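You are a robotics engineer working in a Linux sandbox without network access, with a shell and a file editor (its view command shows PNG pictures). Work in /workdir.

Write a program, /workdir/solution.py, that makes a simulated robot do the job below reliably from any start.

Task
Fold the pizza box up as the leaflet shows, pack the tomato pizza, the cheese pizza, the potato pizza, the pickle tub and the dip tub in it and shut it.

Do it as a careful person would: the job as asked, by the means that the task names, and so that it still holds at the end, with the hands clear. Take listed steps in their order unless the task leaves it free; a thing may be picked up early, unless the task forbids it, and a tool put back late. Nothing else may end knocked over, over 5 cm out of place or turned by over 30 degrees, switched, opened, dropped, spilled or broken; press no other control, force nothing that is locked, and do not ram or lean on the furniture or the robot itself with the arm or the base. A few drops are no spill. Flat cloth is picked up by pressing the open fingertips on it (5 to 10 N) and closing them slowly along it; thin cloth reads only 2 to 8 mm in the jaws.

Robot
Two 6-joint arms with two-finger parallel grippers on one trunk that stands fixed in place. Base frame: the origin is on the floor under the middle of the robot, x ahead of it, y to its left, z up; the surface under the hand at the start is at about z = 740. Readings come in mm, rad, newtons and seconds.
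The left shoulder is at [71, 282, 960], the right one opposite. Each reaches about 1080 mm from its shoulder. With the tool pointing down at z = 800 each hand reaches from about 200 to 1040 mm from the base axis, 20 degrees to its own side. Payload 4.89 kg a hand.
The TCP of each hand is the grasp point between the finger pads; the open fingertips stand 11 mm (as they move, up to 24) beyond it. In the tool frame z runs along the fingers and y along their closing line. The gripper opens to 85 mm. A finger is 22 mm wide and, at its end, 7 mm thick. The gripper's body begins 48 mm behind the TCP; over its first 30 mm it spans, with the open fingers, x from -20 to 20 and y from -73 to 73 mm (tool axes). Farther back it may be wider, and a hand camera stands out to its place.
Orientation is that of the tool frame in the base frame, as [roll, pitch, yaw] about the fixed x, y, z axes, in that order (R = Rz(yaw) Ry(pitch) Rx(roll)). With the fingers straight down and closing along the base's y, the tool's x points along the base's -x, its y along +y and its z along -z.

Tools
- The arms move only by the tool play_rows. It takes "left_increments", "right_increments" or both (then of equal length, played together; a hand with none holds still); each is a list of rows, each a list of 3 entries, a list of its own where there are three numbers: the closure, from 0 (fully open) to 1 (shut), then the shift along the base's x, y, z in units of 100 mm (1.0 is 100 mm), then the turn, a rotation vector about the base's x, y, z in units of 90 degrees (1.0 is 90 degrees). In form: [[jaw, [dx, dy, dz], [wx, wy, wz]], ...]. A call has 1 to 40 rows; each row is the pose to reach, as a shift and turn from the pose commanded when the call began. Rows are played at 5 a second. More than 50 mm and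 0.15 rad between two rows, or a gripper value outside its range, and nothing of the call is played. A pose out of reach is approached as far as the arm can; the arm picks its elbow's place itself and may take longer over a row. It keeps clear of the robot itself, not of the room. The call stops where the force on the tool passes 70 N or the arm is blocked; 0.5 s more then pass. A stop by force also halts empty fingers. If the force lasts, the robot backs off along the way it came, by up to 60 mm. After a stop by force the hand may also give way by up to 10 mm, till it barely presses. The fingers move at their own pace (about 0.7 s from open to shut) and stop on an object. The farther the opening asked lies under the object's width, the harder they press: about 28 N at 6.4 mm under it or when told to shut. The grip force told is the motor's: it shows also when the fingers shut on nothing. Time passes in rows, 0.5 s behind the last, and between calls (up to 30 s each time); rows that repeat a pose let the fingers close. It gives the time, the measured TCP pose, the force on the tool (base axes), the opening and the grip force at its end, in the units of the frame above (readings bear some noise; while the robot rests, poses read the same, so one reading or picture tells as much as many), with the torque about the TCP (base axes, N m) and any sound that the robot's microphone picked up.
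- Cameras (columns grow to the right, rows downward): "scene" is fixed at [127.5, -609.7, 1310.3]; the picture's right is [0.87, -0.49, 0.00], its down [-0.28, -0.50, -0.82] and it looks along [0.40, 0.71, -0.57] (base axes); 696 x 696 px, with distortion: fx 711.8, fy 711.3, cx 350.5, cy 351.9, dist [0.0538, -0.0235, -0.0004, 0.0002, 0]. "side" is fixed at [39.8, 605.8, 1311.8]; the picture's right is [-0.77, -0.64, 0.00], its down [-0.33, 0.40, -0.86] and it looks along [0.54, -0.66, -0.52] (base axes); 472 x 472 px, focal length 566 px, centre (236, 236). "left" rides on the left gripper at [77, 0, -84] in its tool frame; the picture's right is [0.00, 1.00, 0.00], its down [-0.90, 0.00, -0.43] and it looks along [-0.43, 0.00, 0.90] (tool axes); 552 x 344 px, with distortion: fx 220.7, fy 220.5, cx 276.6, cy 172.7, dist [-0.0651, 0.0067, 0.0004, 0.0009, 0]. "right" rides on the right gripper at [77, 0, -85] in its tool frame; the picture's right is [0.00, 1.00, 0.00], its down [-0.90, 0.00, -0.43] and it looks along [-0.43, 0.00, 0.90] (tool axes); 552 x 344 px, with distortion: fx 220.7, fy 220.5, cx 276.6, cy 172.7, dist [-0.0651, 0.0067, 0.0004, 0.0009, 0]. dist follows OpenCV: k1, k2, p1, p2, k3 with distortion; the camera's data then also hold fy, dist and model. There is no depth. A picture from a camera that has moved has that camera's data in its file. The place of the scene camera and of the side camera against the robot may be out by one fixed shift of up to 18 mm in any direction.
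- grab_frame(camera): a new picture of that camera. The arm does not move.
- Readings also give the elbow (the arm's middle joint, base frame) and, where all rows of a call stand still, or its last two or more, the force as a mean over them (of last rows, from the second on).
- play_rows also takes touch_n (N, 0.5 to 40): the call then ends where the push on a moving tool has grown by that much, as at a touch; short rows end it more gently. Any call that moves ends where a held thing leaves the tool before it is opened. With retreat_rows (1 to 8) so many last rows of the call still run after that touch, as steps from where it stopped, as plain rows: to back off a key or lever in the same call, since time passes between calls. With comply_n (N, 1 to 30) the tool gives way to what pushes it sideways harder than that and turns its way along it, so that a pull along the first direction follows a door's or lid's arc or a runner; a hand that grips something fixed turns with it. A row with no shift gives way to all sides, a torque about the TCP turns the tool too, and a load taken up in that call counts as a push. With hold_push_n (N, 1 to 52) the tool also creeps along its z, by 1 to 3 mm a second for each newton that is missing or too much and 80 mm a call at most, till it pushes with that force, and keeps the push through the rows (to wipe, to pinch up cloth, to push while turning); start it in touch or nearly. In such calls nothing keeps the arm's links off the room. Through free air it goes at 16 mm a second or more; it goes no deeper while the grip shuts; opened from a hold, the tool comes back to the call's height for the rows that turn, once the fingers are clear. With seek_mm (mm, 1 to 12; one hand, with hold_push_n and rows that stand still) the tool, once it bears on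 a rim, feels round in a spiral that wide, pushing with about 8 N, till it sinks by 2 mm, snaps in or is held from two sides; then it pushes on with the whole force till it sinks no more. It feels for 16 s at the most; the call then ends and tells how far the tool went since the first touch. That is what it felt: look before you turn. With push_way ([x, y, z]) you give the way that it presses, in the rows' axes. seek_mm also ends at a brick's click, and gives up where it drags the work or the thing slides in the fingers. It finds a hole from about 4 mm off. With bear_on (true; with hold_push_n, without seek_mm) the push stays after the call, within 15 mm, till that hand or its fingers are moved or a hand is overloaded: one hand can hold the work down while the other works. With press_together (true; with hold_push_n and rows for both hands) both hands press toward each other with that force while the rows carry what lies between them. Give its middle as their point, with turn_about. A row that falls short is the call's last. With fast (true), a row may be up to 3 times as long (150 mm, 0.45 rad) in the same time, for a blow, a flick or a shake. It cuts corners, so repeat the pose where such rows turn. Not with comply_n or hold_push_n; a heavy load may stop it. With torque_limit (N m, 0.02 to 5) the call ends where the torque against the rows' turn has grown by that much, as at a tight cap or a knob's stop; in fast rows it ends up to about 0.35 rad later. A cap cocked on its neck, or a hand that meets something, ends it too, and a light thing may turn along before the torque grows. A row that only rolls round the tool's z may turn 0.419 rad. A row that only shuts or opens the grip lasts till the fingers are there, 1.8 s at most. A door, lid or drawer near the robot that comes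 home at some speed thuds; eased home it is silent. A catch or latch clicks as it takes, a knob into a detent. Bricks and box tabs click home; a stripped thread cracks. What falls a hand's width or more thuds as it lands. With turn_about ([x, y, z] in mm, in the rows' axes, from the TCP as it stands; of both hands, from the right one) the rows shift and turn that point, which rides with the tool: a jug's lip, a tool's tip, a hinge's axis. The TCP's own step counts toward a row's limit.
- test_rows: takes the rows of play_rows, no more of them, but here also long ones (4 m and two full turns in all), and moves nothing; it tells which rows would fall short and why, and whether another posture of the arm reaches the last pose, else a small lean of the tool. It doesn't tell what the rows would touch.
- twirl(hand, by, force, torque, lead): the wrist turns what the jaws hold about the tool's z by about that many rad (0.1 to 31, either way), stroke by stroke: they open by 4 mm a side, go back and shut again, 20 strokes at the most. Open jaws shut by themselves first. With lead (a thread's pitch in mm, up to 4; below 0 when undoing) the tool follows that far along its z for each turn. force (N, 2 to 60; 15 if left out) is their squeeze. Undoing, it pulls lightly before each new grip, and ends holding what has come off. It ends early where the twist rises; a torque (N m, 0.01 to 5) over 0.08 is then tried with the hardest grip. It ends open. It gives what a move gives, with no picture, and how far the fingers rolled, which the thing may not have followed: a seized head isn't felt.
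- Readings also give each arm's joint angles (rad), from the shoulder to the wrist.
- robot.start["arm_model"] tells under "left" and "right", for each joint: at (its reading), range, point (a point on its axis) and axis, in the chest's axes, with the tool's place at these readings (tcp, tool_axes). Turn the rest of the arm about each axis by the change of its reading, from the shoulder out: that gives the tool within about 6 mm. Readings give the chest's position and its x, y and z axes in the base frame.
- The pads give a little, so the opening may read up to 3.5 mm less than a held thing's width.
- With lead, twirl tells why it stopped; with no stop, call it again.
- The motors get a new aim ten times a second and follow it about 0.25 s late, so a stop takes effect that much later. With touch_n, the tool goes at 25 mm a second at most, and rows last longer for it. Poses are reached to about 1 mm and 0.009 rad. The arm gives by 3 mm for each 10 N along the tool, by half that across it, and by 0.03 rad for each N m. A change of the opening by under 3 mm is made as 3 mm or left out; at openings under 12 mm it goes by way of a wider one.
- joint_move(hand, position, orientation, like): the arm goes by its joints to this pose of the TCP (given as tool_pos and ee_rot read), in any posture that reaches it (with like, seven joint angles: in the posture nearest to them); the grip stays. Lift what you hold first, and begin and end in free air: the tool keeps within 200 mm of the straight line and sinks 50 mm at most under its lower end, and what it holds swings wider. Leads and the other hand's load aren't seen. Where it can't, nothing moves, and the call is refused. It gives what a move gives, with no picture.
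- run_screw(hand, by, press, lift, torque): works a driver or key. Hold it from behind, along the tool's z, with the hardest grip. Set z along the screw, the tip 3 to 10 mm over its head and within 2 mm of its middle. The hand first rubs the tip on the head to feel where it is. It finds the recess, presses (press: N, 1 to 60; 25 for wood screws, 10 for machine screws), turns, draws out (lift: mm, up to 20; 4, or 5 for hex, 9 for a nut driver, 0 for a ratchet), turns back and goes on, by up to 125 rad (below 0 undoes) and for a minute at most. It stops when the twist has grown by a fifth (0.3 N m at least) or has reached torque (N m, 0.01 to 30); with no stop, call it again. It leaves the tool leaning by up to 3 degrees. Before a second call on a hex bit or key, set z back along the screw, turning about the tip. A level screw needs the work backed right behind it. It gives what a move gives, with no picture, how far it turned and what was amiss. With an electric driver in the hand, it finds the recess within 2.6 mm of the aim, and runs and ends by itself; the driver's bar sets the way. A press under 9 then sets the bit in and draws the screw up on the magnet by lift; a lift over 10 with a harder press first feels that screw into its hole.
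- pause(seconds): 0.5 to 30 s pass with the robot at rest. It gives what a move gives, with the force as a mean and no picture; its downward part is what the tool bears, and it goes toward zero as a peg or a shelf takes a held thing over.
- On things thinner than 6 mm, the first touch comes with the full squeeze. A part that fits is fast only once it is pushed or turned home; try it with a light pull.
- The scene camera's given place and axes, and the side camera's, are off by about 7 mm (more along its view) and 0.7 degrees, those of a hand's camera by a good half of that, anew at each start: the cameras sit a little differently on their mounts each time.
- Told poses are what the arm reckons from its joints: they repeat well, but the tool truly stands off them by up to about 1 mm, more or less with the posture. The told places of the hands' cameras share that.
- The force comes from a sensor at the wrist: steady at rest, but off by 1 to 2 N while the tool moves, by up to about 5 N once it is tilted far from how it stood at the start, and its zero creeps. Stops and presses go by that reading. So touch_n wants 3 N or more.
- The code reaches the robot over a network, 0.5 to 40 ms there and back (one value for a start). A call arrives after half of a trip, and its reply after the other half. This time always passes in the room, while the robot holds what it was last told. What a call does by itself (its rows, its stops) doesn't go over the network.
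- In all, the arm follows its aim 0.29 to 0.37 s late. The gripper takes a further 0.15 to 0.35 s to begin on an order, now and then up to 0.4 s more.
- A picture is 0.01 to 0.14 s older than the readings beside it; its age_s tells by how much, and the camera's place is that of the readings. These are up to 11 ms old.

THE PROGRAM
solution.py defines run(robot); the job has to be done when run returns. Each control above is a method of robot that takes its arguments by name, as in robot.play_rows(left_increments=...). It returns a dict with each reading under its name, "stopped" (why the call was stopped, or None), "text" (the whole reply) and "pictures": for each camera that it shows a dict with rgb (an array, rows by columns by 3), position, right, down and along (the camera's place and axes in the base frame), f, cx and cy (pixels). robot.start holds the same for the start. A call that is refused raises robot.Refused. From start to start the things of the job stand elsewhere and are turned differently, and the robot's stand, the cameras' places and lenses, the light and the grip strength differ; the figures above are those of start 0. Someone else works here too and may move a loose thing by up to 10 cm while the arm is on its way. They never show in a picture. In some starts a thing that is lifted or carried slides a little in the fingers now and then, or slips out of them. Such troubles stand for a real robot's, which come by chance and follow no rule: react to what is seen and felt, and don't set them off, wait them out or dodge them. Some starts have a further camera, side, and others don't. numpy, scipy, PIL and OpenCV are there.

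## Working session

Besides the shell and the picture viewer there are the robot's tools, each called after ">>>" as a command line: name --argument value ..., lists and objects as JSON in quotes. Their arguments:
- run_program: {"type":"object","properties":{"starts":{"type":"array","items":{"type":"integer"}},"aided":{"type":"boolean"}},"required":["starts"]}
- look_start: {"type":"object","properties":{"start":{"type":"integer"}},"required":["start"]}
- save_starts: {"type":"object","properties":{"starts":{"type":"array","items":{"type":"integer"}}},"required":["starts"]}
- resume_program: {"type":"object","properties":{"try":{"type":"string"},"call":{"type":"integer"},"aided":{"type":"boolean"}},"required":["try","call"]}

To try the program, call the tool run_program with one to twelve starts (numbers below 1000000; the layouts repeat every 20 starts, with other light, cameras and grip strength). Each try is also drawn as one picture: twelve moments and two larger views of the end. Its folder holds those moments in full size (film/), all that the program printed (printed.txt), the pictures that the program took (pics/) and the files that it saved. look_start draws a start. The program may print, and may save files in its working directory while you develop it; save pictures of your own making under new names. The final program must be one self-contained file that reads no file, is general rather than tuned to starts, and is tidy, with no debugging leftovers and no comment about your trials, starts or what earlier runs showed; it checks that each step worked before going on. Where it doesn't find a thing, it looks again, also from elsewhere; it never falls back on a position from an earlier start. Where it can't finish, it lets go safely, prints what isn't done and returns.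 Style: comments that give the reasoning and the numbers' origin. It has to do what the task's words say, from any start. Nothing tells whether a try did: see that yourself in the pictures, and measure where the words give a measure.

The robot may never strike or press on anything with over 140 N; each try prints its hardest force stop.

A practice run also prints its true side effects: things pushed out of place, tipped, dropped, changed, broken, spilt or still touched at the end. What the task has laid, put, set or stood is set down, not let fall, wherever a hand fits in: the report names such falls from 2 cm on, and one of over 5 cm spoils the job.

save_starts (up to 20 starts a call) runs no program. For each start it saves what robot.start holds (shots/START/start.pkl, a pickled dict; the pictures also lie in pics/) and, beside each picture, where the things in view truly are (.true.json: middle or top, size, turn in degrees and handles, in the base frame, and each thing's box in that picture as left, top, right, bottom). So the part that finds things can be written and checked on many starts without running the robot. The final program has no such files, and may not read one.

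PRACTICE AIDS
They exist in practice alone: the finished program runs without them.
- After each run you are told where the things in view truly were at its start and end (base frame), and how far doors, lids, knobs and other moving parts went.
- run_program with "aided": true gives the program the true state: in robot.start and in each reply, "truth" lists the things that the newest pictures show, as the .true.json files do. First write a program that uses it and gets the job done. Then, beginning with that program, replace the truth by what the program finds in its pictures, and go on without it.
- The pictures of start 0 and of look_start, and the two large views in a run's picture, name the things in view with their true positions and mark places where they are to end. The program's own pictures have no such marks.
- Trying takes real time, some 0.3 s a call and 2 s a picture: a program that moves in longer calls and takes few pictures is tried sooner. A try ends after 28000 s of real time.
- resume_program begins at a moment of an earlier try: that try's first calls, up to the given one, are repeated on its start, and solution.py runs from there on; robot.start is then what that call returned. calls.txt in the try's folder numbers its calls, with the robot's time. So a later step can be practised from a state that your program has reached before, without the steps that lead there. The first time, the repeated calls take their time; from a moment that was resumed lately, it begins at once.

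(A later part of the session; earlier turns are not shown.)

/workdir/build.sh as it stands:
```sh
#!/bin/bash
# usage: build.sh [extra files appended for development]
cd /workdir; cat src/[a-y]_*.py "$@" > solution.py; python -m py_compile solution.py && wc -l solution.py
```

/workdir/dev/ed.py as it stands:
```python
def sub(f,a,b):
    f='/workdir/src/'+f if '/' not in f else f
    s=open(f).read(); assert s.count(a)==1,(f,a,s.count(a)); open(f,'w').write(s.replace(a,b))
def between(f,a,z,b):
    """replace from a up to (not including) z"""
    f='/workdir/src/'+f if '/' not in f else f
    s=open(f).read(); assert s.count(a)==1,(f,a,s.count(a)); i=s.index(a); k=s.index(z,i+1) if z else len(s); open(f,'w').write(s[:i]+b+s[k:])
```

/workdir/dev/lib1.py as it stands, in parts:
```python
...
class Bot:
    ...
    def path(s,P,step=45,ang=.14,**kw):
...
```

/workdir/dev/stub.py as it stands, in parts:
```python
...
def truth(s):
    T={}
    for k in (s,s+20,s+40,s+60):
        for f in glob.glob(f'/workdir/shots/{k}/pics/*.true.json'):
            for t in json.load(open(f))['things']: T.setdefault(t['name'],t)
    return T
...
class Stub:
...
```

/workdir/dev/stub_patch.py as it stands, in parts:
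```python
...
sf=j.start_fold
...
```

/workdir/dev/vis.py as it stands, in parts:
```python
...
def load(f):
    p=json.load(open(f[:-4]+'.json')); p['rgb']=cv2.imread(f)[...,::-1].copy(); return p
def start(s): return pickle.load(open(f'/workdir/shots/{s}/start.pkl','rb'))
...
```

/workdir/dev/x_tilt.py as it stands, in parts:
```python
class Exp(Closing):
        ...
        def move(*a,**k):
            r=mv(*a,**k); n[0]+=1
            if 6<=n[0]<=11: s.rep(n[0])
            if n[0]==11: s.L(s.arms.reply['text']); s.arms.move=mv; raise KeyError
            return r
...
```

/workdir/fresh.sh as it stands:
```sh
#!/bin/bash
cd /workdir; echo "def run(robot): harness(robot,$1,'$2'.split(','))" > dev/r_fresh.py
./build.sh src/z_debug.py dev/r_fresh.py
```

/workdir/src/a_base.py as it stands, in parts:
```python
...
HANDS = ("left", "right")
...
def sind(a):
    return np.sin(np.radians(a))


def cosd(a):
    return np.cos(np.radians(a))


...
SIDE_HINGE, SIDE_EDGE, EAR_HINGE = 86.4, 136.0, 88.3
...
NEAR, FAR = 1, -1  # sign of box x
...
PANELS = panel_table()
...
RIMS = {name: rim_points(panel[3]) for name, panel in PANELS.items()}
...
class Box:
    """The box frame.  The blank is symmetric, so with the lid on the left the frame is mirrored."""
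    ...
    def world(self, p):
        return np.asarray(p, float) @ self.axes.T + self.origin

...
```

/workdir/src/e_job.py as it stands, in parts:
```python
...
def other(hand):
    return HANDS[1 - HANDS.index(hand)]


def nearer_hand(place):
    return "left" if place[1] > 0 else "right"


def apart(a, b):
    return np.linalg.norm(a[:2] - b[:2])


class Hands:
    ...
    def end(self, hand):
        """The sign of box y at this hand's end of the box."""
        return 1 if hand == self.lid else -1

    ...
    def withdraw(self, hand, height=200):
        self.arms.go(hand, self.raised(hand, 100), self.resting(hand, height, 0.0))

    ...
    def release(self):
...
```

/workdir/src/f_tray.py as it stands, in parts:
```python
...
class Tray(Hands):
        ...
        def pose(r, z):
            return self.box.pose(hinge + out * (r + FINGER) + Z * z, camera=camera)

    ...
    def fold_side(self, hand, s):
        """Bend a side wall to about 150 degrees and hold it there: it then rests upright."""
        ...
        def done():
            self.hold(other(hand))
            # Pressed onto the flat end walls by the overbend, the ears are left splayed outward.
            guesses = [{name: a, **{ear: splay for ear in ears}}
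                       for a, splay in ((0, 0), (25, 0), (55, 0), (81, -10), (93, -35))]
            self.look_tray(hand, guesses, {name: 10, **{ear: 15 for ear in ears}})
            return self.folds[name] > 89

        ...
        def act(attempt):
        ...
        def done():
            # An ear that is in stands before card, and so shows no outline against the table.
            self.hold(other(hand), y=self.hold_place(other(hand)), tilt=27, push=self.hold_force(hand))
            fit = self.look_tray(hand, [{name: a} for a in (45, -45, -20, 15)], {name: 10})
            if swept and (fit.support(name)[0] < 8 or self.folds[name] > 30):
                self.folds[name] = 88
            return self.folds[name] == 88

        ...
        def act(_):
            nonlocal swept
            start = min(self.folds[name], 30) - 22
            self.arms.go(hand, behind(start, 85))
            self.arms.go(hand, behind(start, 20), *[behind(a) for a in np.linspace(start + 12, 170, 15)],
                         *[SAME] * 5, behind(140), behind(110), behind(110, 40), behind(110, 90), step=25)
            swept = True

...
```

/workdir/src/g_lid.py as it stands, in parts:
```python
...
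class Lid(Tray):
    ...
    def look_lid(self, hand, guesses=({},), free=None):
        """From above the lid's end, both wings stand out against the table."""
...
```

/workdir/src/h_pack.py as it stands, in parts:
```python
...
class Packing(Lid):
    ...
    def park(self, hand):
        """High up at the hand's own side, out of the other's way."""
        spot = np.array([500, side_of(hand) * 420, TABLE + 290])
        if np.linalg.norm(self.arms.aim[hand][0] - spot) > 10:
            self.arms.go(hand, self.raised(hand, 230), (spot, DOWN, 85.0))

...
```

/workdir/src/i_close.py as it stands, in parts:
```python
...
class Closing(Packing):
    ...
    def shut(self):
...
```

View /workdir/runs/084_start114/film.png

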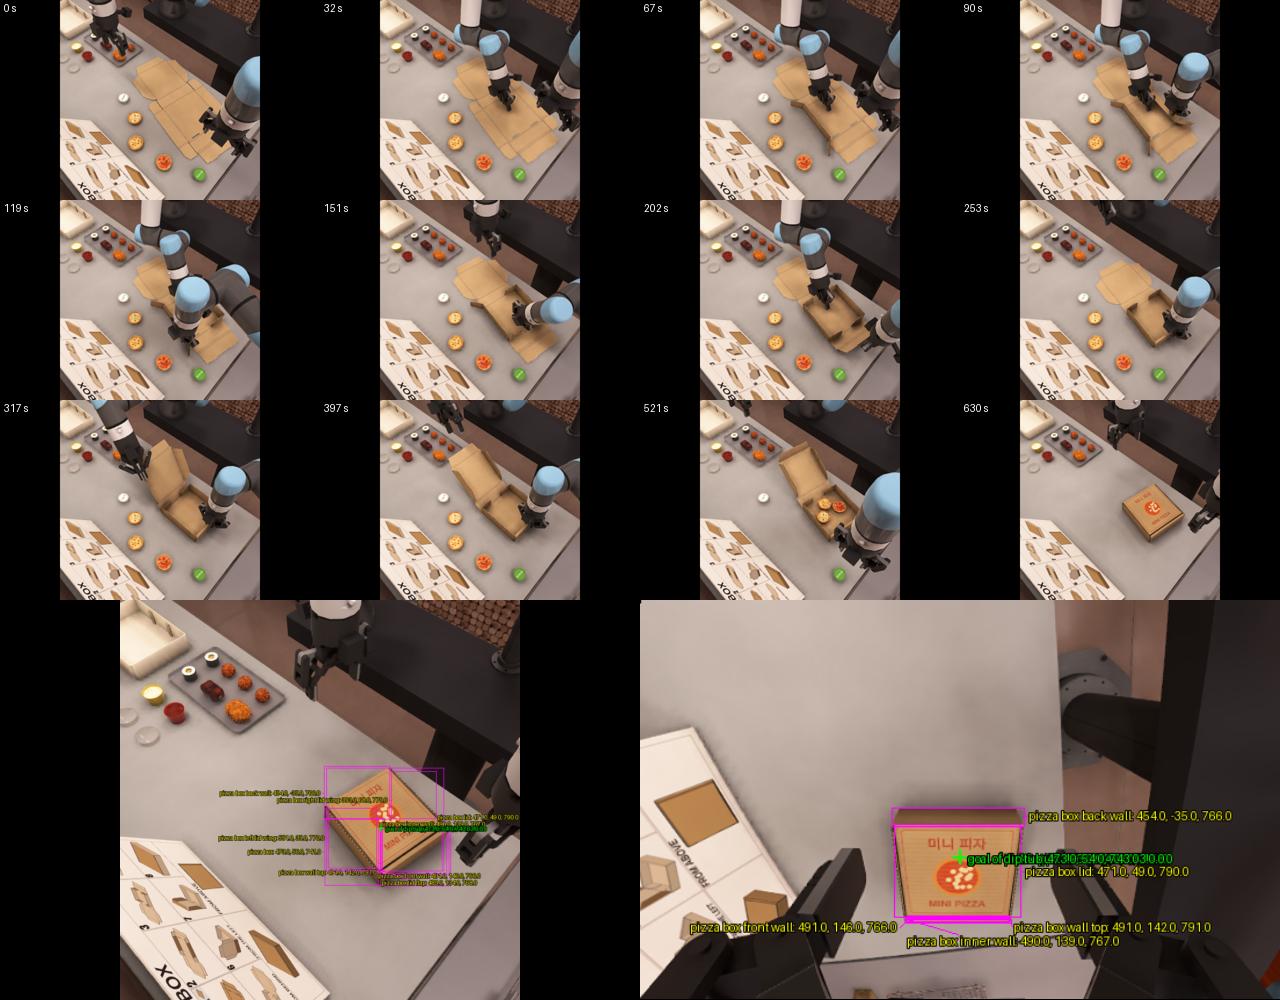

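```bash
cd /workdir && python - <<'E'
import json,os,numpy as np
exec(open('src/a_base.py').read())
for s in range(20):
    T={}
    for k in range(s,80,20):
      for c in ('left','right','scene','side'):
        f=f'shots/{k}/pics/000_{c}.true.json'
        if os.path.exists(f):
            j=json.load(open(f)); j=j if isinstance(j,list) else j.get('things',j)
            for t in j: T[t['name']]=t
    b=T['pizza box']; box=Box(*b['centre'][:2],b['yaw']); c=np.array(T['small croquette']['centre'][:2]); off=c-[520,-365]
    mid=box.world((0,80,0))[:2]
    F=np.array([T[n]['centre'] for n in ('tomato pizza','cheese pizza','potato pizza','pickle tub','dip tub')])
    lf=T.get('leaflet'); 
    print(s,'box',np.int32(box.place),'stand',np.int32(off),'mid(table)',np.int32(mid-off),'flapx %d'%box.world((0,354,0))[0],'food x %d..%d y %d..%d'%(F[:,0].min(),F[:,0].max(),F[:,1].min(),F[:,1].max()),'leaf',lf and (np.int32(lf['centre'][:2]-off),lf['yaw']))
E
cat dev/stub.py | head -50
```

```text
0 box [463  76 148] stand [-50   0] mid(table) [470   8] flapx 275 food x 600..717 y -226..243 leaf None
1 box [ 446  108 -175] stand [-50   0] mid(table) [502  28] flapx 476 food x 677..715 y -183..241 leaf (array([931,  30], dtype=int32), -90.0)
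2 box [ 527  181 -173] stand [0 0] mid(table) [536 101] flapx 570 food x 645..774 y -249..246 leaf None
3 box [550 -67 174] stand [  50 -150] mid(table) [491   3] flapx 512 food x 691..818 y -403..116 leaf None
4 box [ 573   74 -179] stand [0 0] mid(table) [574  -5] flapx 579 food x 729..790 y -258..255 leaf None
5 box [ 507   94 -165] stand [0 0] mid(table) [527  16] flapx 598 food x 676..772 y -145..277 leaf None
6 box [ 509   21 -170] stand [   0 -150] mid(table) [522  92] flapx 570 food x 611..765 y -397..108 leaf None
7 box [ 486  135 -156] stand [0 0] mid(table) [518  61] flapx 629 food x 684..760 y -278..258 leaf None
8 box [503 153 175] stand [-50   0] mid(table) [546  73] flapx 472 food x 672..732 y -190..279 leaf (array([931,  30], dtype=int32), -90.0)
9 box [501 154 171] stand [0 0] mid(table) [488  74] flapx 445 food x 668..762 y -258..274 leaf None
10 box [441  62 163] stand [-50   0] mid(table) [467 -14] flapx 337 food x 590..763 y -176..280 leaf (array([916,   9], dtype=int32), -91.0)
11 box [424 160   7] stand [-50   0] mid(table) [464 239] flapx 380 food x 597..720 y -208..227 leaf (array([934, -21], dtype=int32), -90.0)
12 box [580  45 167] stand [ 50 -50] mid(table) [512  17] flapx 500 food x 725..831 y -242..155 leaf None
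13 box [459 -48 159] stand [ -50 -100] mid(table) [480 -22] flapx 332 food x 603..726 y -250..156 leaf None
14 box [473  57 167] stand [-50 -50] mid(table) [505  29] flapx 393 food x 622..724 y -209..232 leaf (array([931,  30], dtype=int32), -90.0)
15 box [532 122 159] stand [  0 -50] mid(table) [503  97] flapx 405 food x 713..791 y -239..218 leaf None
16 box [473   3 175] stand [  0 -50] mid(table) [466 -26] flapx 442 food x 749..793 y -252..212 leaf None
17 box [539 -31 151] stand [   0 -100] mid(table) [500   0] flapx 367 food x 662..772 y -303..183 leaf None
"""dry run: python dev/stub.py CLASS step,step starts..."""
import sys,json,glob,pickle
exec(''.join(open(f).read() for f in sorted(glob.glob('/workdir/src/[a-y]_*.py'))))
np.set_printoptions(precision=2,suppress=True,linewidth=200)
def truth(s):
    T={}
    for k in (s,s+20,s+40,s+60):
        for f in glob.glob(f'/workdir/shots/{k}/pics/*.true.json'):
            for t in json.load(open(f))['things']: T.setdefault(t['name'],t)
    return T
class Arm:
    def __init__(s,m):
        k=[0,1,3,4,5,6]; s.q0=np.array(m['at'])[k]; s.q=s.q0.copy(); s.rng=np.array(m['range'])[k]; s.P=np.array(m['point'])[k]+[0,0,960]; s.A=unit(np.array(m['axis'])[k]); s.tcp=np.array(m['tcp'])+[0,0,960]; s.R=np.array(m['tool_axes']).T
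    def fk(s,q):
        R=np.eye(3); t=np.zeros(3); P=[];A=[]
        Qs=Rotation.from_rotvec(s.A*(q-s.q0)[:,None]).as_matrix()
        for p,a,Q in zip(s.P,s.A,Qs):
            P.append(R@p+t); A.append(R@a); t=R@(p-Q@p)+t; R=R@Q
        return R@s.tcp+t,R@s.R,np.array(P),np.array(A)
    def ik(s,p,R):
        q=s.q.copy()
        for i in range(25):
            c,C,P,A=s.fk(q); e=np.r_[p-c,300*Rotation.from_matrix(R@C.T).as_rotvec()]
            if np.linalg.norm(e)<.5: break
            J=np.c_[np.cross(A,c-P),300*A].T; d=np.linalg.solve(J.T@J+20*np.eye(6),J.T@e); q=np.clip(q+d*min(1,.3/np.abs(d).max()),*s.rng.T)
        s.q=q; s.J=P; s.c=c; s.C=C; return np.linalg.norm(e)
def segdist(a,b,c,d):
    u=np.linspace(0,1,7)[:,None]; return np.linalg.norm((a+u*(b-a))[:,None]-(c+u*(d-c))[None],axis=2).min()
class Stub:
    class Refused(Exception): pass
    def __init__(s,n):
        s.start=pickle.load(open(f'/workdir/shots/{n}/start.pkl','rb')); s.r=dict(s.start); s.arm={h:Arm(s.start['arm_model'][h]) for h in HANDS}; s.T=truth(n); s.t=0; s.bad={}; s.step=''; s.worst={}
        b=s.T['pizza box']; s.box=Box(*b['centre'][:2],b['yaw'])
        for h in HANDS: s.arm[h].ik(s.arm[h].tcp,s.arm[h].R)
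    def note(s,k,v):
        f=sys._getframe(2)
        while f and f.f_code.co_name in ('go','move','play_rows','bear'): f=f.f_back
        s.worst[k]=min(s.worst.get(k,(1e9,)),(round(float(v),2),f.f_code.co_qualname.replace('.<locals>','').split('.',1)[-1]+':%d'%f.f_lineno))
    def play_rows(s,**kw):
        r=s.r=dict(s.r,stopped=None,text=''); base={h:(np.array(r[h+'_tool_pos']),Rotation.from_euler('xyz',r[h+'_ee_rot'])) for h in HANDS}
        n=max(len(kw.get(h+'_increments',[])) for h in HANDS); assert 1<=n<=40; s.t+=.2*n+.6; last={h:(np.zeros(3),Rotation.identity()) for h in HANDS}
        for i in range(n):
            for h in HANDS:
                if h+'_increments' not in kw: continue
                j,d,w=kw[h+'_increments'][i]; d=100*np.array(d); W=Rotation.from_rotvec(np.array(w)*np.pi/2)
                assert np.linalg.norm(d-last[h][0])<=50 and (W*last[h][1].inv()).magnitude()<=.15 and 0<=j<=1; last[h]=d,W
                p=base[h][0]+d; R=W*base[h][1]; a=s.arm[h]; e=a.ik(p,R.as_matrix())
                s.note('err',-e); s.note('limit',np.min(np.minimum(a.q-a.rng[:,0],a.rng[:,1]-a.q))); s.note('wristx',min(a.J[4][0],a.J[5][0])); s.note('wrist5',abs(np.sin(a.q[4]))); s.note('axis',np.hypot(*(a.J[4]-a.J[0])[:2])); s.note('wristz',min(a.J[3][2],a.J[4][2])-740)
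                r[h+'_tool_pos']=list(p); r[h+'_ee_rot']=list(R.as_euler('xyz')); r[h+'_width']=max(85*(1-j),s.gap if j>.99 else 0)
                if 'hold_push_n' in kw: r[h+'_ft_force']=[0,0,kw['hold_push_n']]Traceback (most recent call last):
  File "<stdin>", line 11, in <module>
KeyError: 'small croquette'
```

```bash
cd /workdir && sed -n 50,200p dev/stub.py; echo ------; cat dev/stub_patch.py; nproc; python - <<'E'
import pickle
s=pickle.load(open('shots/0/start.pkl','rb')); print(s['arm_model']['left'])
E
```

```text
                if 'hold_push_n' in kw: r[h+'_ft_force']=[0,0,kw['hold_push_n']]
                else: r[h+'_ft_force']=[0,0,0]
            a,b=s.arm.values(); S=lambda a:[(a.J[3],a.J[4]),(a.J[4],a.J[5]),(a.J[5],a.c-110*a.C[:,2])]
            s.note('arms',min(segdist(*u,*v) for u in S(a) for v in S(b)))
        if 'touch_n' in kw and s.touch: r['stopped']='as much'
        return r
    gap=0; touch=True
    def pause(s,seconds): s.t+=seconds; return s.r
    def grab_frame(s,camera): return {'pictures':{camera:s.start['pictures'][camera]}}
if __name__=='__main__':
    for n in map(int,sys.argv[3:]):
        r=Stub(n); j=globals()[sys.argv[1]](r)
        exec(open('/workdir/dev/stub_patch.py').read())
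        for st in sys.argv[2].split(','): getattr(j,st)()
        print(n,'t=%.0f'%r.t,' '.join('%s %s@%s'%(k,*v) for k,v in r.worst.items() if v[0]<{'err':-1,'limit':.25,'wristx':230,'wrist5':.35,'axis':230,'arms':150,'wristz':150}[k]))
------
j.box=r.box; j.front,j.lid=HANDS[::-1] if j.box.mirror else HANDS
class F:
    def support(s,*a): return 100,1.
def see(views,guesses=({},),free=None,**kw):
    j.folds={**j.folds,**guesses[-1 if j.after else 0]}; return F()
j.see=see; j.after=False
def until(what,done,act,tries=4):
    j.after=False; done(); act(0); j.after=True; done()
j.until=until
sf=j.start_fold
j.start_fold=lambda *a: sf(*a) or 0.
import inspect
_op=j.arms.opening
def op(h):
    f=sys._getframe(1); n=f.f_code.co_qualname
    n=n+sys._getframe(2).f_code.co_qualname if 'check_jaws' in n else n
    return 9.8 if 'clamp' in n else 2.7 if 'roll_wing' in n or 'fold_flap' in n else 6 if 'crimp' in n else _op(h)
j.arms.opening=op
if 'lid' in sys.argv[2] or 'wings' in sys.argv[2]:
    r.touch=False; j.folds={n:90 for n in [*CHAIN,*SIDES,*EARS]}
    if len(sys.argv[2].split(','))>0:
        j.arms.move({h:[j.box.pose((0,60+j.end(h)*270,250))] for h in HANDS}); r.worst={}
if 'shut' in sys.argv[2]:
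    r.touch=False; j.folds={**{n:90 for n in [*CHAIN,*SIDES,*EARS]},'back':33,'lid':1}; j.home=j.box
    j.arms.move({h:[j.box.pose((0,60+j.end(h)*270,250))] for h in HANDS}); r.worst={}
2
{'at': [-0.07837, -0.0665, 0.0, 1.86558, 1.79821, 1.5708, -0.07906], 'range': [[-2.96706, 2.96706], [-1.65806, 1.95477], [0.0, 0.0], [0.03491, 2.86234], [-1.15192, 4.76475], [-2.96706, 2.96706], [-3.05433, 3.05433]], 'point': [[60.0, 420.0, 0.0], [70.8, 282.4, 0.0], [70.8, 282.4, 0.0], [32.4, 410.8, 424.1], [413.1, 440.7, 335.3], [423.0, 314.1, 335.3], [522.6, 321.9, 235.2]], 'axis': [[0.0, 0.0, -1.0], [-0.0782, 0.9969, 0.0], [0.0, 0.0, 0.0], [-0.0782, 0.9969, 0.0], [0.0782, -0.9969, 0.0], [0.9969, 0.0782, -0.001], [0.001, 0.0002, 1.0]], 'slides': [False, False, False, False, False, False, False], 'tcp': [522.5, 321.9, 93.2], 'tool_axes': [[-1.0, 0.0007, 0.001], [0.0007, 1.0, -0.0002], [-0.001, -0.0002, -1.0]]}
```

```bash
cd /workdir && cat > dev/t_grid.py <<'E'
import sys
args=sys.argv[1:]; __name__='x'
exec(open('/workdir/dev/stub.py').read())
def dry(place):
    r=Stub(0); r.box=Box(*place); j=Closing(r); j.box=r.box; j.front,j.lid=HANDS[::-1] if j.box.mirror else HANDS
    class F:
        def support(s,*a): return 100,1.
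    def see(views,guesses=({},),free=None,**kw):
        j.folds={**j.folds,**guesses[-1 if j.after else 0]}; return F()
    j.see=see; j.after=False; j.view=lambda h:None
    def until(what,done,act,tries=4):
        j.after=False; done(); act(0); j.after=True; done()
    j.until=until; sf=j.start_fold; j.start_fold=lambda *a: sf(*a) or 0.
    j.check_jaws=lambda *a:None
    fo=j.arms.force
    def force(h):
        f=sys._getframe(1); return fo(h)+(5 if f.f_code.co_name=='roll_front' and f.f_lineno>f.f_code.co_firstlineno+12 else 0)
    j.arms.force=force
    j.arms.move({h:[j.box.pose((0,60+j.end(h)*270,250))] for h in HANDS}); r.worst={}
    for camera, x, inset, z in ((1, 0, 0, 220), (0, 30, 10, 140), (-1, 0, -45, 200)):
        j.arms.move({hand: [j.box.pose((x, 95 + j.end(hand) * (175 - inset), z),camera=camera * j.end(hand) * Y if camera else X, opening=85.0)] for hand in HANDS})
    for st in 'fold_sides fold_ears fold_front'.split(): getattr(j,st)()
    r.touch=False
    for st in 'raise_lid fold_wings fold_flap'.split(): getattr(j,st)()
    j.release(); j.look_lid(j.front); j.park('left'); j.park('right'); j.folds.update(back=33,lid=1); j.shut()
    return ' '.join('%s %s@%s'%(k,v[0],v[1].split(':')[0].split('.')[0]) for k,v in r.worst.items() if v[0]<{'err':-1,'limit':.2,'wristx':215,'wrist5':.3,'axis':215,'arms':140,'wristz':150}[k])
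if args[0]=='known':
    for n in map(int,args[1:]):
        b=truth(n)['pizza box']; p=(*b['centre'][:2],b['yaw']); print(n,np.int32(p),dry(p),flush=True)
else:
    for a in args:
        x,my,yaw=map(float,a.split(',')); p=(x,my-80*cosd(yaw),yaw); print(a,np.int32(p),dry(p),flush=True)
E
time (python dev/t_grid.py known 0 1 2 3 4 5 6 7 8 9 > /tmp/k1 2>&1 & python dev/t_grid.py known 10 11 12 13 14 15 16 17 18 19 > /tmp/k2 2>&1; wait); cat /tmp/k1 /tmp/k2
```

```text
0 [463  76 148] limit 0.1@fold_side wristx 154.64@fold_side axis 182.12@crimp_wing arms 122.55@tuck_front
1 [ 446  108 -175] wristx 127.35@fold_side arms 122.51@tuck_front
2 [ 527  181 -173] wristx 193.16@fold_side arms 122.51@tuck_front
3 [550 -67 174] arms 122.55@tuck_front
4 [ 573   74 -179] arms 122.53@tuck_front
5 [ 507   94 -165] wristx 195.11@fold_side arms 122.55@tuck_front
6 [ 509   21 -170] wristx 197.26@fold_side arms 122.57@tuck_front
7 [ 486  135 -156] limit 0.19@roll_front wristx 188.75@fold_side arms 122.57@tuck_front
8 [503 153 175] wristx 165.83@fold_side arms 122.52@tuck_front
9 [501 154 171] limit 0.15@fold_side wristx 163.23@fold_side arms 122.52@tuck_front
10 [441  62 163] wristx 123.0@fold_side axis 210.67@swing_lid arms 122.52@tuck_front
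11 [424 160   7] limit 0.14@fold_ear wristx 103.48@fold_side axis 208.45@fold_ear arms 122.59@tuck_front
12 [580  45 167] arms 122.54@tuck_front
13 [459 -48 159] wristx 167.99@fold_side axis 190.72@swing_lid arms 122.53@tuck_front
14 [473  56 167] wristx 150.74@fold_side axis 212.24@roll_wing arms 122.52@tuck_front
15 [532 122 159] limit 0.19@crimp_wing wristx 201.93@fold_side axis 209.25@crimp_wing arms 122.55@tuck_front
16 [473   3 175] wristx 162.82@fold_side axis 212.38@roll_wing arms 122.53@tuck_front
17 [539 -31 151] axis 210.0@swing_lid arms 122.2@start_fold
18 [ 425   13 -172] wristx 123.1@fold_side arms 122.57@tuck_front
19 [ 526   68 -172] wristx 205.53@fold_side arms 122.54@tuck_front
real	0m25.886s
user	0m44.110s
sys	0m0.284s
```

```bash
cd /workdir && g() { for x in 410 500 600; do for y in -160 0 120 240; do for a in $1; do echo -n "$x,$y,$a "; done; done; done; }; (python dev/t_grid.py $(g "147 180 213") > /tmp/k1 2>&1 & python dev/t_grid.py $(g "-33 0 33") > /tmp/k2 2>&1; wait); cat /tmp/k1 /tmp/k2 | sed -E 's/ arms 12[0-9.]*@[a-z_]*//; s/ wristx [12][0-9][0-9]\.[0-9]*@fold_side//; s/ axis (19|2[01])[0-9]\.[0-9]*@[a-z_]*//; s/\[.*\]//; s/ limit 0.1[0-9]*@[a-z_]*//' | awk 'NF>1'
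```

```text
410,-160,147  wristx 142.82@dry axis 134.65@swing_lid
410,-160,180  wristx 96.49@fold_side
410,-160,213  err -25.82@fold_side limit 0.0@fold_side axis 177.93@fold_side
410,0,147  err -3.57@crimp_wing limit 0.0@crimp_wing wristx 136.47@swing_lid axis 143.66@crimp_wing arms 113.07@start_fold
410,0,180  wristx 96.51@fold_side
410,0,213  err -24.11@roll_front limit 0.0@roll_front axis 168.17@roll_front
410,120,147  err -209.28@fold_side limit 0.0@fold_side axis 137.99@fold_side wristz 128.25@fold_side arms 119.91@start_fold
410,120,180  limit 0.0@fold_side wristx 77.76@fold_side axis 175.57@fold_side
410,120,213  err -86.2@roll_front limit 0.0@raise_lid axis 152.7@roll_front
410,240,147  err -195.18@fold_side limit 0.0@dry axis 135.22@fold_side arms 113.72@start_fold
410,240,180  err -198.68@fold_side limit 0.0@fold_side wristx 42.16@fold_side axis 134.81@fold_side
410,240,213  err -57.78@fold_ear limit 0.0@fold_ear axis 146.73@fold_ear
500,-160,147  axis 176.57@swing_lid
500,0,147  arms 111.08@start_fold
500,120,147  err -18.93@fold_side limit 0.0@fold_side axis 176.82@fold_side arms 118.19@start_fold
500,240,147  err -72.87@fold_side limit 0.0@fold_side axis 168.82@fold_side arms 113.38@start_fold
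500,240,180  err -69.12@fold_side limit 0.0@fold_side axis 173.89@fold_side
500,240,213  err -1030.59@look limit 0.0@crimp_wing wristx 59.92@look axis 166.23@park wristz -98.61@crimp_wing
600,-160,213  err -947.6@look limit 0.0@crimp_wing wristx 183.51@look wrist5 0.23@look axis 183.27@look wristz -98.61@crimp_wing
600,0,147  arms 109.62@start_fold
600,0,213  err -963.38@look limit 0.0@crimp_wing wristx 95.76@fold_flap axis 158.11@look wristz -98.61@crimp_wing arms 109.66@tuck_flap
600,120,147  arms 116.9@start_fold
600,120,213  err -968.46@crimp_wing limit 0.0@crimp_wing wristx 100.21@look axis 168.35@crimp_wing wristz -98.61@roll_wing
600,240,147  limit 0.0@roll_wing arms 113.14@start_fold
600,240,213  err -1096.23@crimp_wing limit 0.0@brace wristx 84.14@look axis 163.65@park wristz -100.24@fold_ear arms 131.77@start_fold
410,-160,-33  err -76.57@roll_front limit 0.0@fold_ear axis 152.69@roll_front
410,-160,0  err -75.4@fold_side limit 0.0@fold_side axis 166.23@fold_side
410,-160,33  err -165.71@fold_side limit 0.0@fold_side wristx 87.08@fold_side axis 135.83@fold_side arms 117.56@start_fold
410,0,-33  err -24.1@roll_front limit 0.0@roll_front axis 168.22@roll_front
410,0,0  wristx 96.49@fold_side
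410,0,33  err -3.63@crimp_wing limit 0.0@crimp_wing wristx 136.47@swing_lid axis 143.59@crimp_wing arms 113.06@start_fold
410,120,-33  arms 115.03@start_fold
410,120,33  limit 0.08@roll_wing wristx 134.13@withdraw axis 136.74@swing_lid
410,240,-33  err -176.09@fold_side limit 0.0@fold_side axis 146.98@fold_side wristz 118.39@fold_side
410,240,0  wristx 84.55@fold_side
410,240,33  limit 0.09@fold_ear axis 134.27@swing_lid
500,-160,0  limit 0.05@fold_side
500,-160,33  err -51.81@fold_side limit 0.0@fold_side axis 175.21@fold_side arms 116.34@start_fold
500,0,33  arms 111.07@start_fold
500,120,-33  arms 112.62@start_fold
500,120,33  axis 179.74@swing_lid
500,240,-33  err -4.93@fold_side limit 0.0@fold_side axis 177.14@fold_side arms 118.9@start_fold
500,240,33  axis 180.7@swing_lid
600,-160,-33  err -1081.82@crimp_wing limit 0.0@crimp_wing wristx 87.02@park axis 163.34@park wristz -98.76@roll_wing
600,-160,33  arms 115.45@start_fold
600,0,-33  err -963.27@look limit 0.0@crimp_wing wristx 94.16@fold_flap axis 157.99@look wristz -98.76@crimp_wing arms 109.71@tuck_flap
600,0,33  arms 109.62@start_fold
600,120,-33  err -945.48@look limit 0.0@crimp_wing wristx 189.55@look wrist5 0.21@look axis 134.69@look wristz -98.76@crimp_wing arms 110.84@start_fold
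600,120,33  arms 119.55@start_fold
600,240,-33  err -952.41@look limit 0.0@crimp_wing wristx 137.06@look axis 186.37@look wristz -98.76@crimp_wing arms 117.47@start_fold
```

```bash
cd /workdir && python - <<'E' > /tmp/samples
import numpy as np
exec(open('src/a_base.py').read())
rng=np.random.default_rng(1); C=np.concatenate([RIMS[n][0] for n in PANELS]); out=[]
while len(out)<120:
    yaw=180+rng.uniform(-33,33); mx=rng.uniform(464,575)+rng.choice([-50,-50,0,0,0,50]); my=rng.uniform(-30,105)+rng.choice([0,0,0,0,-50,-50,-100,-150])
    x=mx+80*sind(yaw); b=Box(x,my-80*cosd(yaw),yaw); W=b.world(C)
    if 420<x<585 and W[:,0].min()>200 and W[:,0].max()<730: out.append('%.0f,%.0f,%.0f'%(x,my,yaw))
print(' '.join(out))
E
S=($(cat /tmp/samples)); (python dev/t_grid.py ${S[@]:0:60} > /tmp/k1 2>&1 & python dev/t_grid.py ${S[@]:60:60} > /tmp/k2 2>&1; wait); cat /tmp/k1 /tmp/k2 | sed -E 's/ arms 1[12][0-9.]*@[a-z_]*//; s/ wristx [12][0-9][0-9]\.[0-9]*@[a-z_]*//; s/ axis (1[89]|2[01])[0-9]\.[0-9]*@[a-z_]*//; s/\[.*\]//; s/ limit 0.1[0-9]*@[a-z_]*//' | awk 'NF>1'
```

```text
488,51,155  limit 0.08@fold_side
465,26,148  limit 0.07@fold_side
448,56,164  limit 0.05@fold_side
426,-27,206  limit 0.09@roll_front
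424,71,175  limit 0.09@fold_side wristx 95.12@fold_side
459,83,152  err -40.89@fold_side limit 0.0@fold_side axis 177.66@fold_side
430,-1,203  limit 0.09@roll_front
449,79,164  limit 0.0@fold_side axis 178.23@fold_side
464,67,210  limit 0.07@roll_front
```

```bash
cd /workdir && python - <<'E'
exec(open('dev/ed.py').read())
between('f_tray.py','''        # The far wall is near the edge''','''        for s in (FAR, NEAR):
            self.fold_side''','''        # The far wall is near the edge of the arms' reach, so the nearer arm folds the walls.  But
        # at the near wall its wrist stands 260 mm out, and needs as much room to its first joint.
        self.worker = nearer_hand(self.box.world((-SIDE_EDGE, 0, 0)))
        joint = np.array(self.robot.start["arm_model"][self.worker]["point"][0])
        if apart(self.box.world((260, 0, 0)), joint) < 260:
            self.worker = other(self.worker)
        self.withdraw(self.worker)
''')
E
python - <<'E' > /tmp/samples
import numpy as np
exec(open('/workdir/src/a_base.py').read())
rng=np.random.default_rng(2); C=np.concatenate([RIMS[n][0] for n in PANELS]); out=[]
while len(out)<160:
    yaw=rng.choice([180,180,180,0])+rng.uniform(-33,33); mx=rng.uniform(415,540); my=rng.uniform(-150,120) if yaw>90 else rng.uniform(-100,250)
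    x=mx+80*sind(yaw); b=Box(x,my-80*cosd(yaw),yaw); W=b.world(C)
    if 420<x<585 and W[:,0].min()>200 and W[:,0].max()<730: out.append('%.0f,%.0f,%.0f'%(x,my,yaw))
print('459,83,152 449,79,164 448,56,164',' '.join(out))
E
S=($(cat /tmp/samples)); (python dev/t_grid.py ${S[@]:0:82} > /tmp/k1 2>&1 & python dev/t_grid.py ${S[@]:82:82} > /tmp/k2 2>&1; wait); cat /tmp/k1 /tmp/k2 | sed -E 's/ arms 1[12][0-9.]*@[a-z_]*//; s/ wristx [12][0-9][0-9]\.[0-9]*@[a-z_]*//; s/ axis (1[89]|2[01])[0-9]\.[0-9]*@[a-z_]*//; s/\[.*\]//; s/ limit 0.(1|0[6-9])[0-9]*@[a-z_]*//' | awk 'NF>1'
```

```text
459,83,152  arms 106.58@start_fold
436,37,208  limit 0.03@roll_front
475,89,154  arms 107.27@start_fold
457,115,154  arms 104.81@start_fold
470,-138,153  axis 177.18@swing_lid
438,28,208  limit 0.04@roll_front
482,-146,148  axis 169.1@swing_lid
517,119,154  arms 104.88@start_fold
457,91,150  arms 104.79@start_fold
460,148,29  axis 164.68@swing_lid
472,-111,152  axis 178.49@swing_lid
425,241,1  wristx 97.99@fold_side
464,106,26  axis 179.93@swing_lid
444,58,208  limit 0.04@roll_front
```

```bash
cd /workdir && ./build.sh && python - <<'E'
import ast,re,collections
s=open('solution.py').read(); t=ast.parse(s)
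loads=collections.Counter(); stores=set()
for n in ast.walk(t):
    if isinstance(n,ast.Name): (loads.update([n.id]) if isinstance(n.ctx,ast.Load) else stores.add(n.id))
    elif isinstance(n,ast.Attribute): (loads.update([n.attr]) if isinstance(n.ctx,ast.Load) else stores.add(n.attr))
    elif isinstance(n,(ast.FunctionDef,ast.ClassDef)): stores.add(n.name)
print('unused',[k for k in stores if not loads[k]])
# unused arguments / locals per function
for f in ast.walk(t):
    if isinstance(f,ast.FunctionDef):
        L={n.id for n in ast.walk(f) if isinstance(n,ast.Name) and isinstance(n.ctx,ast.Load)}
        A=[a.arg for a in f.args.args+f.args.kwonlyargs]+[n.id for n in ast.walk(f) if isinstance(n,ast.Name) and isinstance(n.ctx,ast.Store)]
        u={a for a in A if a not in L and a not in('_','self')}
        if u: print(f.name,u)
print('long',[(i+1,len(l)) for i,l in enumerate(s.split('\n')) if len(l)>110])
E
grep -n "ignore\|doubt\|\.mirror\|import " solution.py | cut -c1-140
```

```text
1833 solution.py
unused ['run', 'doubt', '_', 'wrap', '__init__']
act {'swept'}
act {'heard'}
act {'tried'}
act {'tried'}
long [(460, 116), (477, 113), (509, 115), (711, 113), (1192, 112), (1250, 112), (1335, 112), (1440, 113), (1456, 113), (1464, 112), (1557, 113), (1559, 119), (1579, 117), (1616, 114), (1725, 111), (1731, 113), (1748, 111), (1768, 116), (1778, 111), (1781, 112)]
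9:import cv2
10:import numpy as np
11:from scipy.optimize import least_squares
12:from scipy.spatial.transform import Rotation
137:        self.mirror = cosd(yaw) > 0 if mirror is None else mirror
139:        self.axes = turn(Z, yaw) * [-1 if self.mirror else 1, 1, 1]
142:        return Box(*place, mirror=self.mirror)
220:    def __init__(self, view, box, folds, ignore=()):
237:            if name not in ignore:
285:def search_box(views, box, folds, span, swing, step, ignore=()):
295:        rim = Outline(view, box, folds, ignore)
320:    def __init__(self, views, box, folds, free=None, ignore=(), mounts=False, loose=(20, 20, 8),
351:            rims = [Outline(view, self.box, self.folds, ignore) for view in views]
363:        self.doubt = dict(zip(["x", "y", "yaw", *free], 2 * np.sqrt(np.diag(
667:                self.front, self.lid = HANDS[::-1] if fit.box.mirror else HANDS
1521:        """The grip force reads 0.1 N in empty jaws and scatters by 0.4 N, so a doubtful one is read again."""
```

```bash
cd /workdir && cat > dev/t_two.py <<'E'
import sys
args=sys.argv[1:]; __name__='x'
exec(open('/workdir/dev/stub.py').read())
for a in args:
  x,my,yaw=map(float,a.split(',')); place=(x,my-80*cosd(yaw),yaw); out=[]
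  for hand in HANDS:
   for s in (FAR,NEAR):
    r=Stub(0); r.box=Box(*place); j=Closing(r); j.box=r.box; j.front,j.lid=HANDS[::-1] if j.box.mirror else HANDS
    class F:
        def support(s,*a): return 100,1.
    def see(views,guesses=({},),free=None,**kw):
        j.folds={**j.folds,**guesses[-1 if j.after else 0]}; return F()
    j.see=see; j.after=False; j.view=lambda h:None
    def until(what,done,act,tries=4):
        j.after=False; done(); act(0); j.after=True; done()
    j.until=until; sf=j.start_fold; j.start_fold=lambda *a: sf(*a) or 0.
    j.arms.move({h:[j.box.pose((0,60+j.end(h)*270,250))] for h in HANDS}); r.worst={}
    j.fold_side(hand,s); out.append('%s%+d lim %.2f arms %.0f'%(hand[0],s,r.worst['limit'][0],r.worst['arms'][0]))
  print(a,' | '.join(out))
E
python dev/t_two.py 459,83,152 457,115,154 449,79,164 463,8,148 539,-101,151 459,-122,159 500,0,147 500,-30,150 500,-60,150
```

```text
459,83,152 l-1 lim 0.69 arms 123 | l+1 lim 0.00 arms 132 | r-1 lim 0.67 arms 132 | r+1 lim 0.66 arms 103
457,115,154 l-1 lim 0.75 arms 122 | l+1 lim 0.00 arms 132 | r-1 lim 0.63 arms 132 | r+1 lim 0.62 arms 101
449,79,164 l-1 lim 0.73 arms 130 | l+1 lim 0.00 arms 132 | r-1 lim 0.55 arms 132 | r+1 lim 0.53 arms 114
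463,8,148 l-1 lim 0.56 arms 126 | l+1 lim 0.10 arms 132 | r-1 lim 0.60 arms 132 | r+1 lim 0.60 arms 109
539,-101,151 l-1 lim 0.12 arms 130 | l+1 lim 0.49 arms 132 | r-1 lim 0.63 arms 132 | r+1 lim 0.63 arms 119
459,-122,159 l-1 lim 0.45 arms 132 | l+1 lim 0.45 arms 132 | r-1 lim 0.56 arms 132 | r+1 lim 0.56 arms 128
500,0,147 l-1 lim 0.60 arms 125 | l+1 lim 0.19 arms 132 | r-1 lim 0.63 arms 132 | r+1 lim 0.63 arms 108
500,-30,150 l-1 lim 0.58 arms 128 | l+1 lim 0.26 arms 132 | r-1 lim 0.62 arms 132 | r+1 lim 0.62 arms 115
500,-60,150 l-1 lim 0.54 arms 129 | l+1 lim 0.32 arms 132 | r-1 lim 0.59 arms 132 | r+1 lim 0.59 arms 117
```

```bash
cd /workdir && ./fresh.sh Closing survey,fold_sides,fold_ears && sed -i 's/(260, 0, 0)), joint) < 260/(260, 0, 0)), joint) < 330/' solution.py && grep -n "joint) <" solution.py
```

```text
1934 solution.py
1104:        if apart(self.box.world((260, 0, 0)), joint) < 330:
```

>>> run_program --starts '[0,11]' --aided true

```text
start 0: the program ran to its end; ended at 167 s after 79 calls; force stops 0; side effects: pz box is still touched; picture: runs/085_start0/film.png
truly, at the start (base frame, mm): pizza box middle [463.0, 76.0, 741.0], turned 148.0 degrees; tomato pizza middle [693.0, 111.0, 750.0], turned 94.0 degrees; pizza box inside top [462.0, 75.0, 743.0], turned 148.0 degrees; cheese pizza middle [654.0, 22.0, 750.0], turned 177.0 degrees; potato pizza middle [672.0, -62.0, 750.0], turned 176.0 degrees; pickle tub middle [717.0, 243.0, 750.0], turned 5.0 degrees; dip tub middle [600.0, -226.0, 750.0], turned 106.0 degrees; pizza box inner wall middle [553.0, 222.0, 741.0], turned to 0.0 degrees (shut 90.0, open 0.0); pizza box wall top middle [538.0, 199.0, 741.0], turned to -0.0 degrees (shut 90.0, open 0.0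); pizza box right front ear middle [430.0, 235.0, 741.0], turned to -0.0 degrees (shut 90.0, open 0.0); pizza box front wall middle [524.0, 175.0, 741.0], turned to -0.0 degrees (shut 90.0, open 0.0); small croquette middle [470.0, -365.0, 759.0], turned -90.0 degrees; pizza box left lid wing middle [428.0, -173.0, 741.0], turned to 0.0 degrees (shut 90.0, open 0.0); sauce tub middle [582.0, -470.0, 755.0], turned -90.0 degrees; chicken bite middle [392.0, -360.0, 758.0], turned -90.0 degrees; pizza box left back ear middle [497.0, -80.0, 741.0], turned to 0.0 degrees (shut 90.0, open 0.0)
truly, at the end (base frame, mm): pizza box middle [462.0, 78.0, 741.0], turned 148.0 degrees; tomato pizza middle [693.0, 111.0, 750.0], turned 94.0 degrees; pizza box inside top [461.0, 76.0, 743.0], turned 148.0 degrees; cheese pizza middle [654.0, 22.0, 750.0], turned 177.0 degrees; potato pizza middle [672.0, -62.0, 750.0], turned 176.0 degrees; pickle tub middle [717.0, 243.0, 750.0], turned 5.0 degrees; dip tub middle [600.0, -226.0, 750.0], turned 106.0 degrees; pizza box left back ear middle [466.0, -30.0, 767.0], turned to 86.9 degrees (shut 90.0, open 0.0); pizza box back wall middle [401.0, -21.0, 741.0], turned to 0.3 degrees (shut 90.0, open 0.0); pizza box right back ear middle [363.0, 32.0, 767.0], turned to 84.9 degrees (shut 90.0, open 0.0); pizza box left side middle [537.0, 32.0, 766.0], turned to 87.3 degrees (shut 90.0, open 0.0); pizza box right side middle [388.0, 124.0, 766.0], turned to 87.5 degrees (shut 90.0, open 0.0); pizza box left front ear middle [559.0, 124.0, 767.0], turned to 85.8 degrees (shut 90.0, open 0.0); pizza box right front ear middle [460.0, 185.0, 767.0], turned to 85.5 degrees (shut 90.0, open 0.0); pizza box front wall middle [523.0,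 177.0, 741.0], turned to -0.0 degrees (shut 90.0, open 0.0); pizza box wall top middle [538.0, 201.0, 742.0], turned to 0.1 degrees (shut 90.0, open 0.0)
truly, parts that move: pizza box inner wall turns from 90 (shut) to 0 (open) degrees: 0 at the start, 0 to 0 on the way, 0 at the end; pizza box wall top turns from 90 (shut) to 0 (open) degrees: -0 at the start, -0 to 0.1 on the way, 0.1 at the end; pizza box right front ear turns from 90 (shut) to 0 (open) degrees: -0 at the start, -71.1 to 85.6 on the way, 85.5 at the end; pizza box front wall turns from 90 (shut) to 0 (open) degrees: -0 at the start, -0 to 0.2 on the way, -0 at the end; pizza box left lid wing turns from 90 (shut) to 0 (open) degrees: 0 at the start, 0 to 0 on the way, 0 at the end; pizza box left back ear turns from 90 (shut) to 0 (open) degrees: 0 at the start, -71.5 to 87 on the way, 86.9 at the end; pizza box right side turns from 90 (shut) to 0 (open) degrees: 0 at the start, 0 to 158.5 on the way, 87.5 at the end; pizza box lid turns from 90 (shut) to 0 (open) degrees: -0 at the start, -0 to -0 on the way, -0 at the end
ALL DONE 79 calls

start 11: the program ran to its end; ended at 183 s after 90 calls; force stops 0; side effects: pz box is still touched; picture: runs/085_start11/film.png
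truly, at the start (base frame, mm): pizza box middle [424.0, 160.0, 741.0], turned 7.0 degrees; tomato pizza middle [699.0, 132.0, 750.0], turned 115.0 degrees; pizza box inside top [423.0, 161.0, 743.0], turned 7.0 degrees; cheese pizza middle [646.0, 26.0, 750.0], turned -10.0 degrees; potato pizza middle [597.0, -68.0, 750.0], turned -82.0 degrees; pickle tub middle [720.0, 227.0, 750.0], turned 50.0 degrees; dip tub middle [650.0, -208.0, 750.0], turned -101.0 degrees; cheese potato price card middle [782.0, 518.0, 781.0], turned -90.0 degrees; card holder middle [781.0, 633.0, 811.0], turned -90.0 degrees; potato rack middle [602.0, 575.0, 765.0], turned -90.0 degrees; slotted block middle [782.0, 575.0, 754.0], turned -90.0 degrees; pizza box right lid wing middle [496.0, 401.0, 741.0], turned to 0.0 degrees (shut 90.0, open 0.0); pizza box right back ear middle [520.0, 288.0, 741.0], turned to 0.0 degrees (shut 90.0, open 0.0); small croquette middle [470.0, -365.0, 759.0], turned -90.0 degrees; leaflet middle [884.0, -21.0, 873.0], turned -90.0 degrees; sauce tub middle [582.0, -470.0, 755.0], turned -90.0 degrees
truly, at the end (base frame, mm): pizza box middle [424.0, 161.0, 741.0], turned 7.0 degrees; tomato pizza middle [699.0, 132.0, 750.0], turned 115.0 degrees; pizza box inside top [424.0, 163.0, 743.0], turned 7.0 degrees; cheese pizza middle [646.0, 26.0, 750.0], turned -10.0 degrees; potato pizza middle [597.0, -68.0, 750.0], turned -82.0 degrees; pickle tub middle [720.0, 227.0, 750.0], turned 50.0 degrees; dip tub middle [650.0, -208.0, 750.0], turned -101.0 degrees; pizza box right front ear middle [493.0, 79.0, 767.0], turned to 86.5 degrees (shut 90.0, open 0.0); pizza box left front ear middle [376.0, 64.0, 768.0], turned to 85.7 degrees (shut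 90.0, open 0.0); pizza box right side middle [511.0, 172.0, 766.0], turned to 87.2 degrees (shut 90.0, open 0.0); pizza box front wall middle [438.0, 45.0, 742.0], turned to 0.0 degrees (shut 90.0, open 0.0); pizza box left side middle [337.0, 150.0, 766.0], turned to 86.6 degrees (shut 90.0, open 0.0); pizza box wall top middle [441.0, 18.0, 742.0], turned to 0.3 degrees (shut 90.0, open 0.0); pizza box right back ear middle [473.0, 258.0, 767.0], turned to 86.3 degrees (shut 90.0, open 0.0); pizza box left back ear middle [353.0, 243.0, 767.0], turned to 85.1 degrees (shut 90.0, open 0.0); pizza box inner wall middle [445.0, -9.0, 742.0], turned to -0.0 degrees (shut 90.0, open 0.0)
truly, parts that move: pizza box right lid wing turns from 90 (shut) to 0 (open) degrees: 0 at the start, 0 to 0 on the way, -0 at the end; pizza box right back ear turns from 90 (shut) to 0 (open) degrees: 0 at the start, -69.3 to 86.3 on the way, 86.3 at the end; pizza box back wall turns from 90 (shut) to 0 (open) degrees: -0 at the start, -0 to 0.3 on the way, 0.1 at the end; pizza box right side turns from 90 (shut) to 0 (open) degrees: -0 at the start, -0 to 158 on the way, 87.2 at the end; pizza box left side turns from 90 (shut) to 0 (open) degrees: -0 at the start, -0 to 158.3 on the way, 86.6 at the end; pizza box front wall turns from 90 (shut) to 0 (open) degrees: -0 at the start, -0 to -0 on the way, 0 at the end; pizza box left back ear turns from 90 (shut) to 0 (open) degrees: 0 at the start, -70.5 to 85.2 on the way, 85.1 at the end; pizza box wall top turns from 90 (shut) to 0 (open) degrees: 0 at the start, 0 to 0.3 on the way, 0.3 at the end
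ALL DONE 90 calls
```

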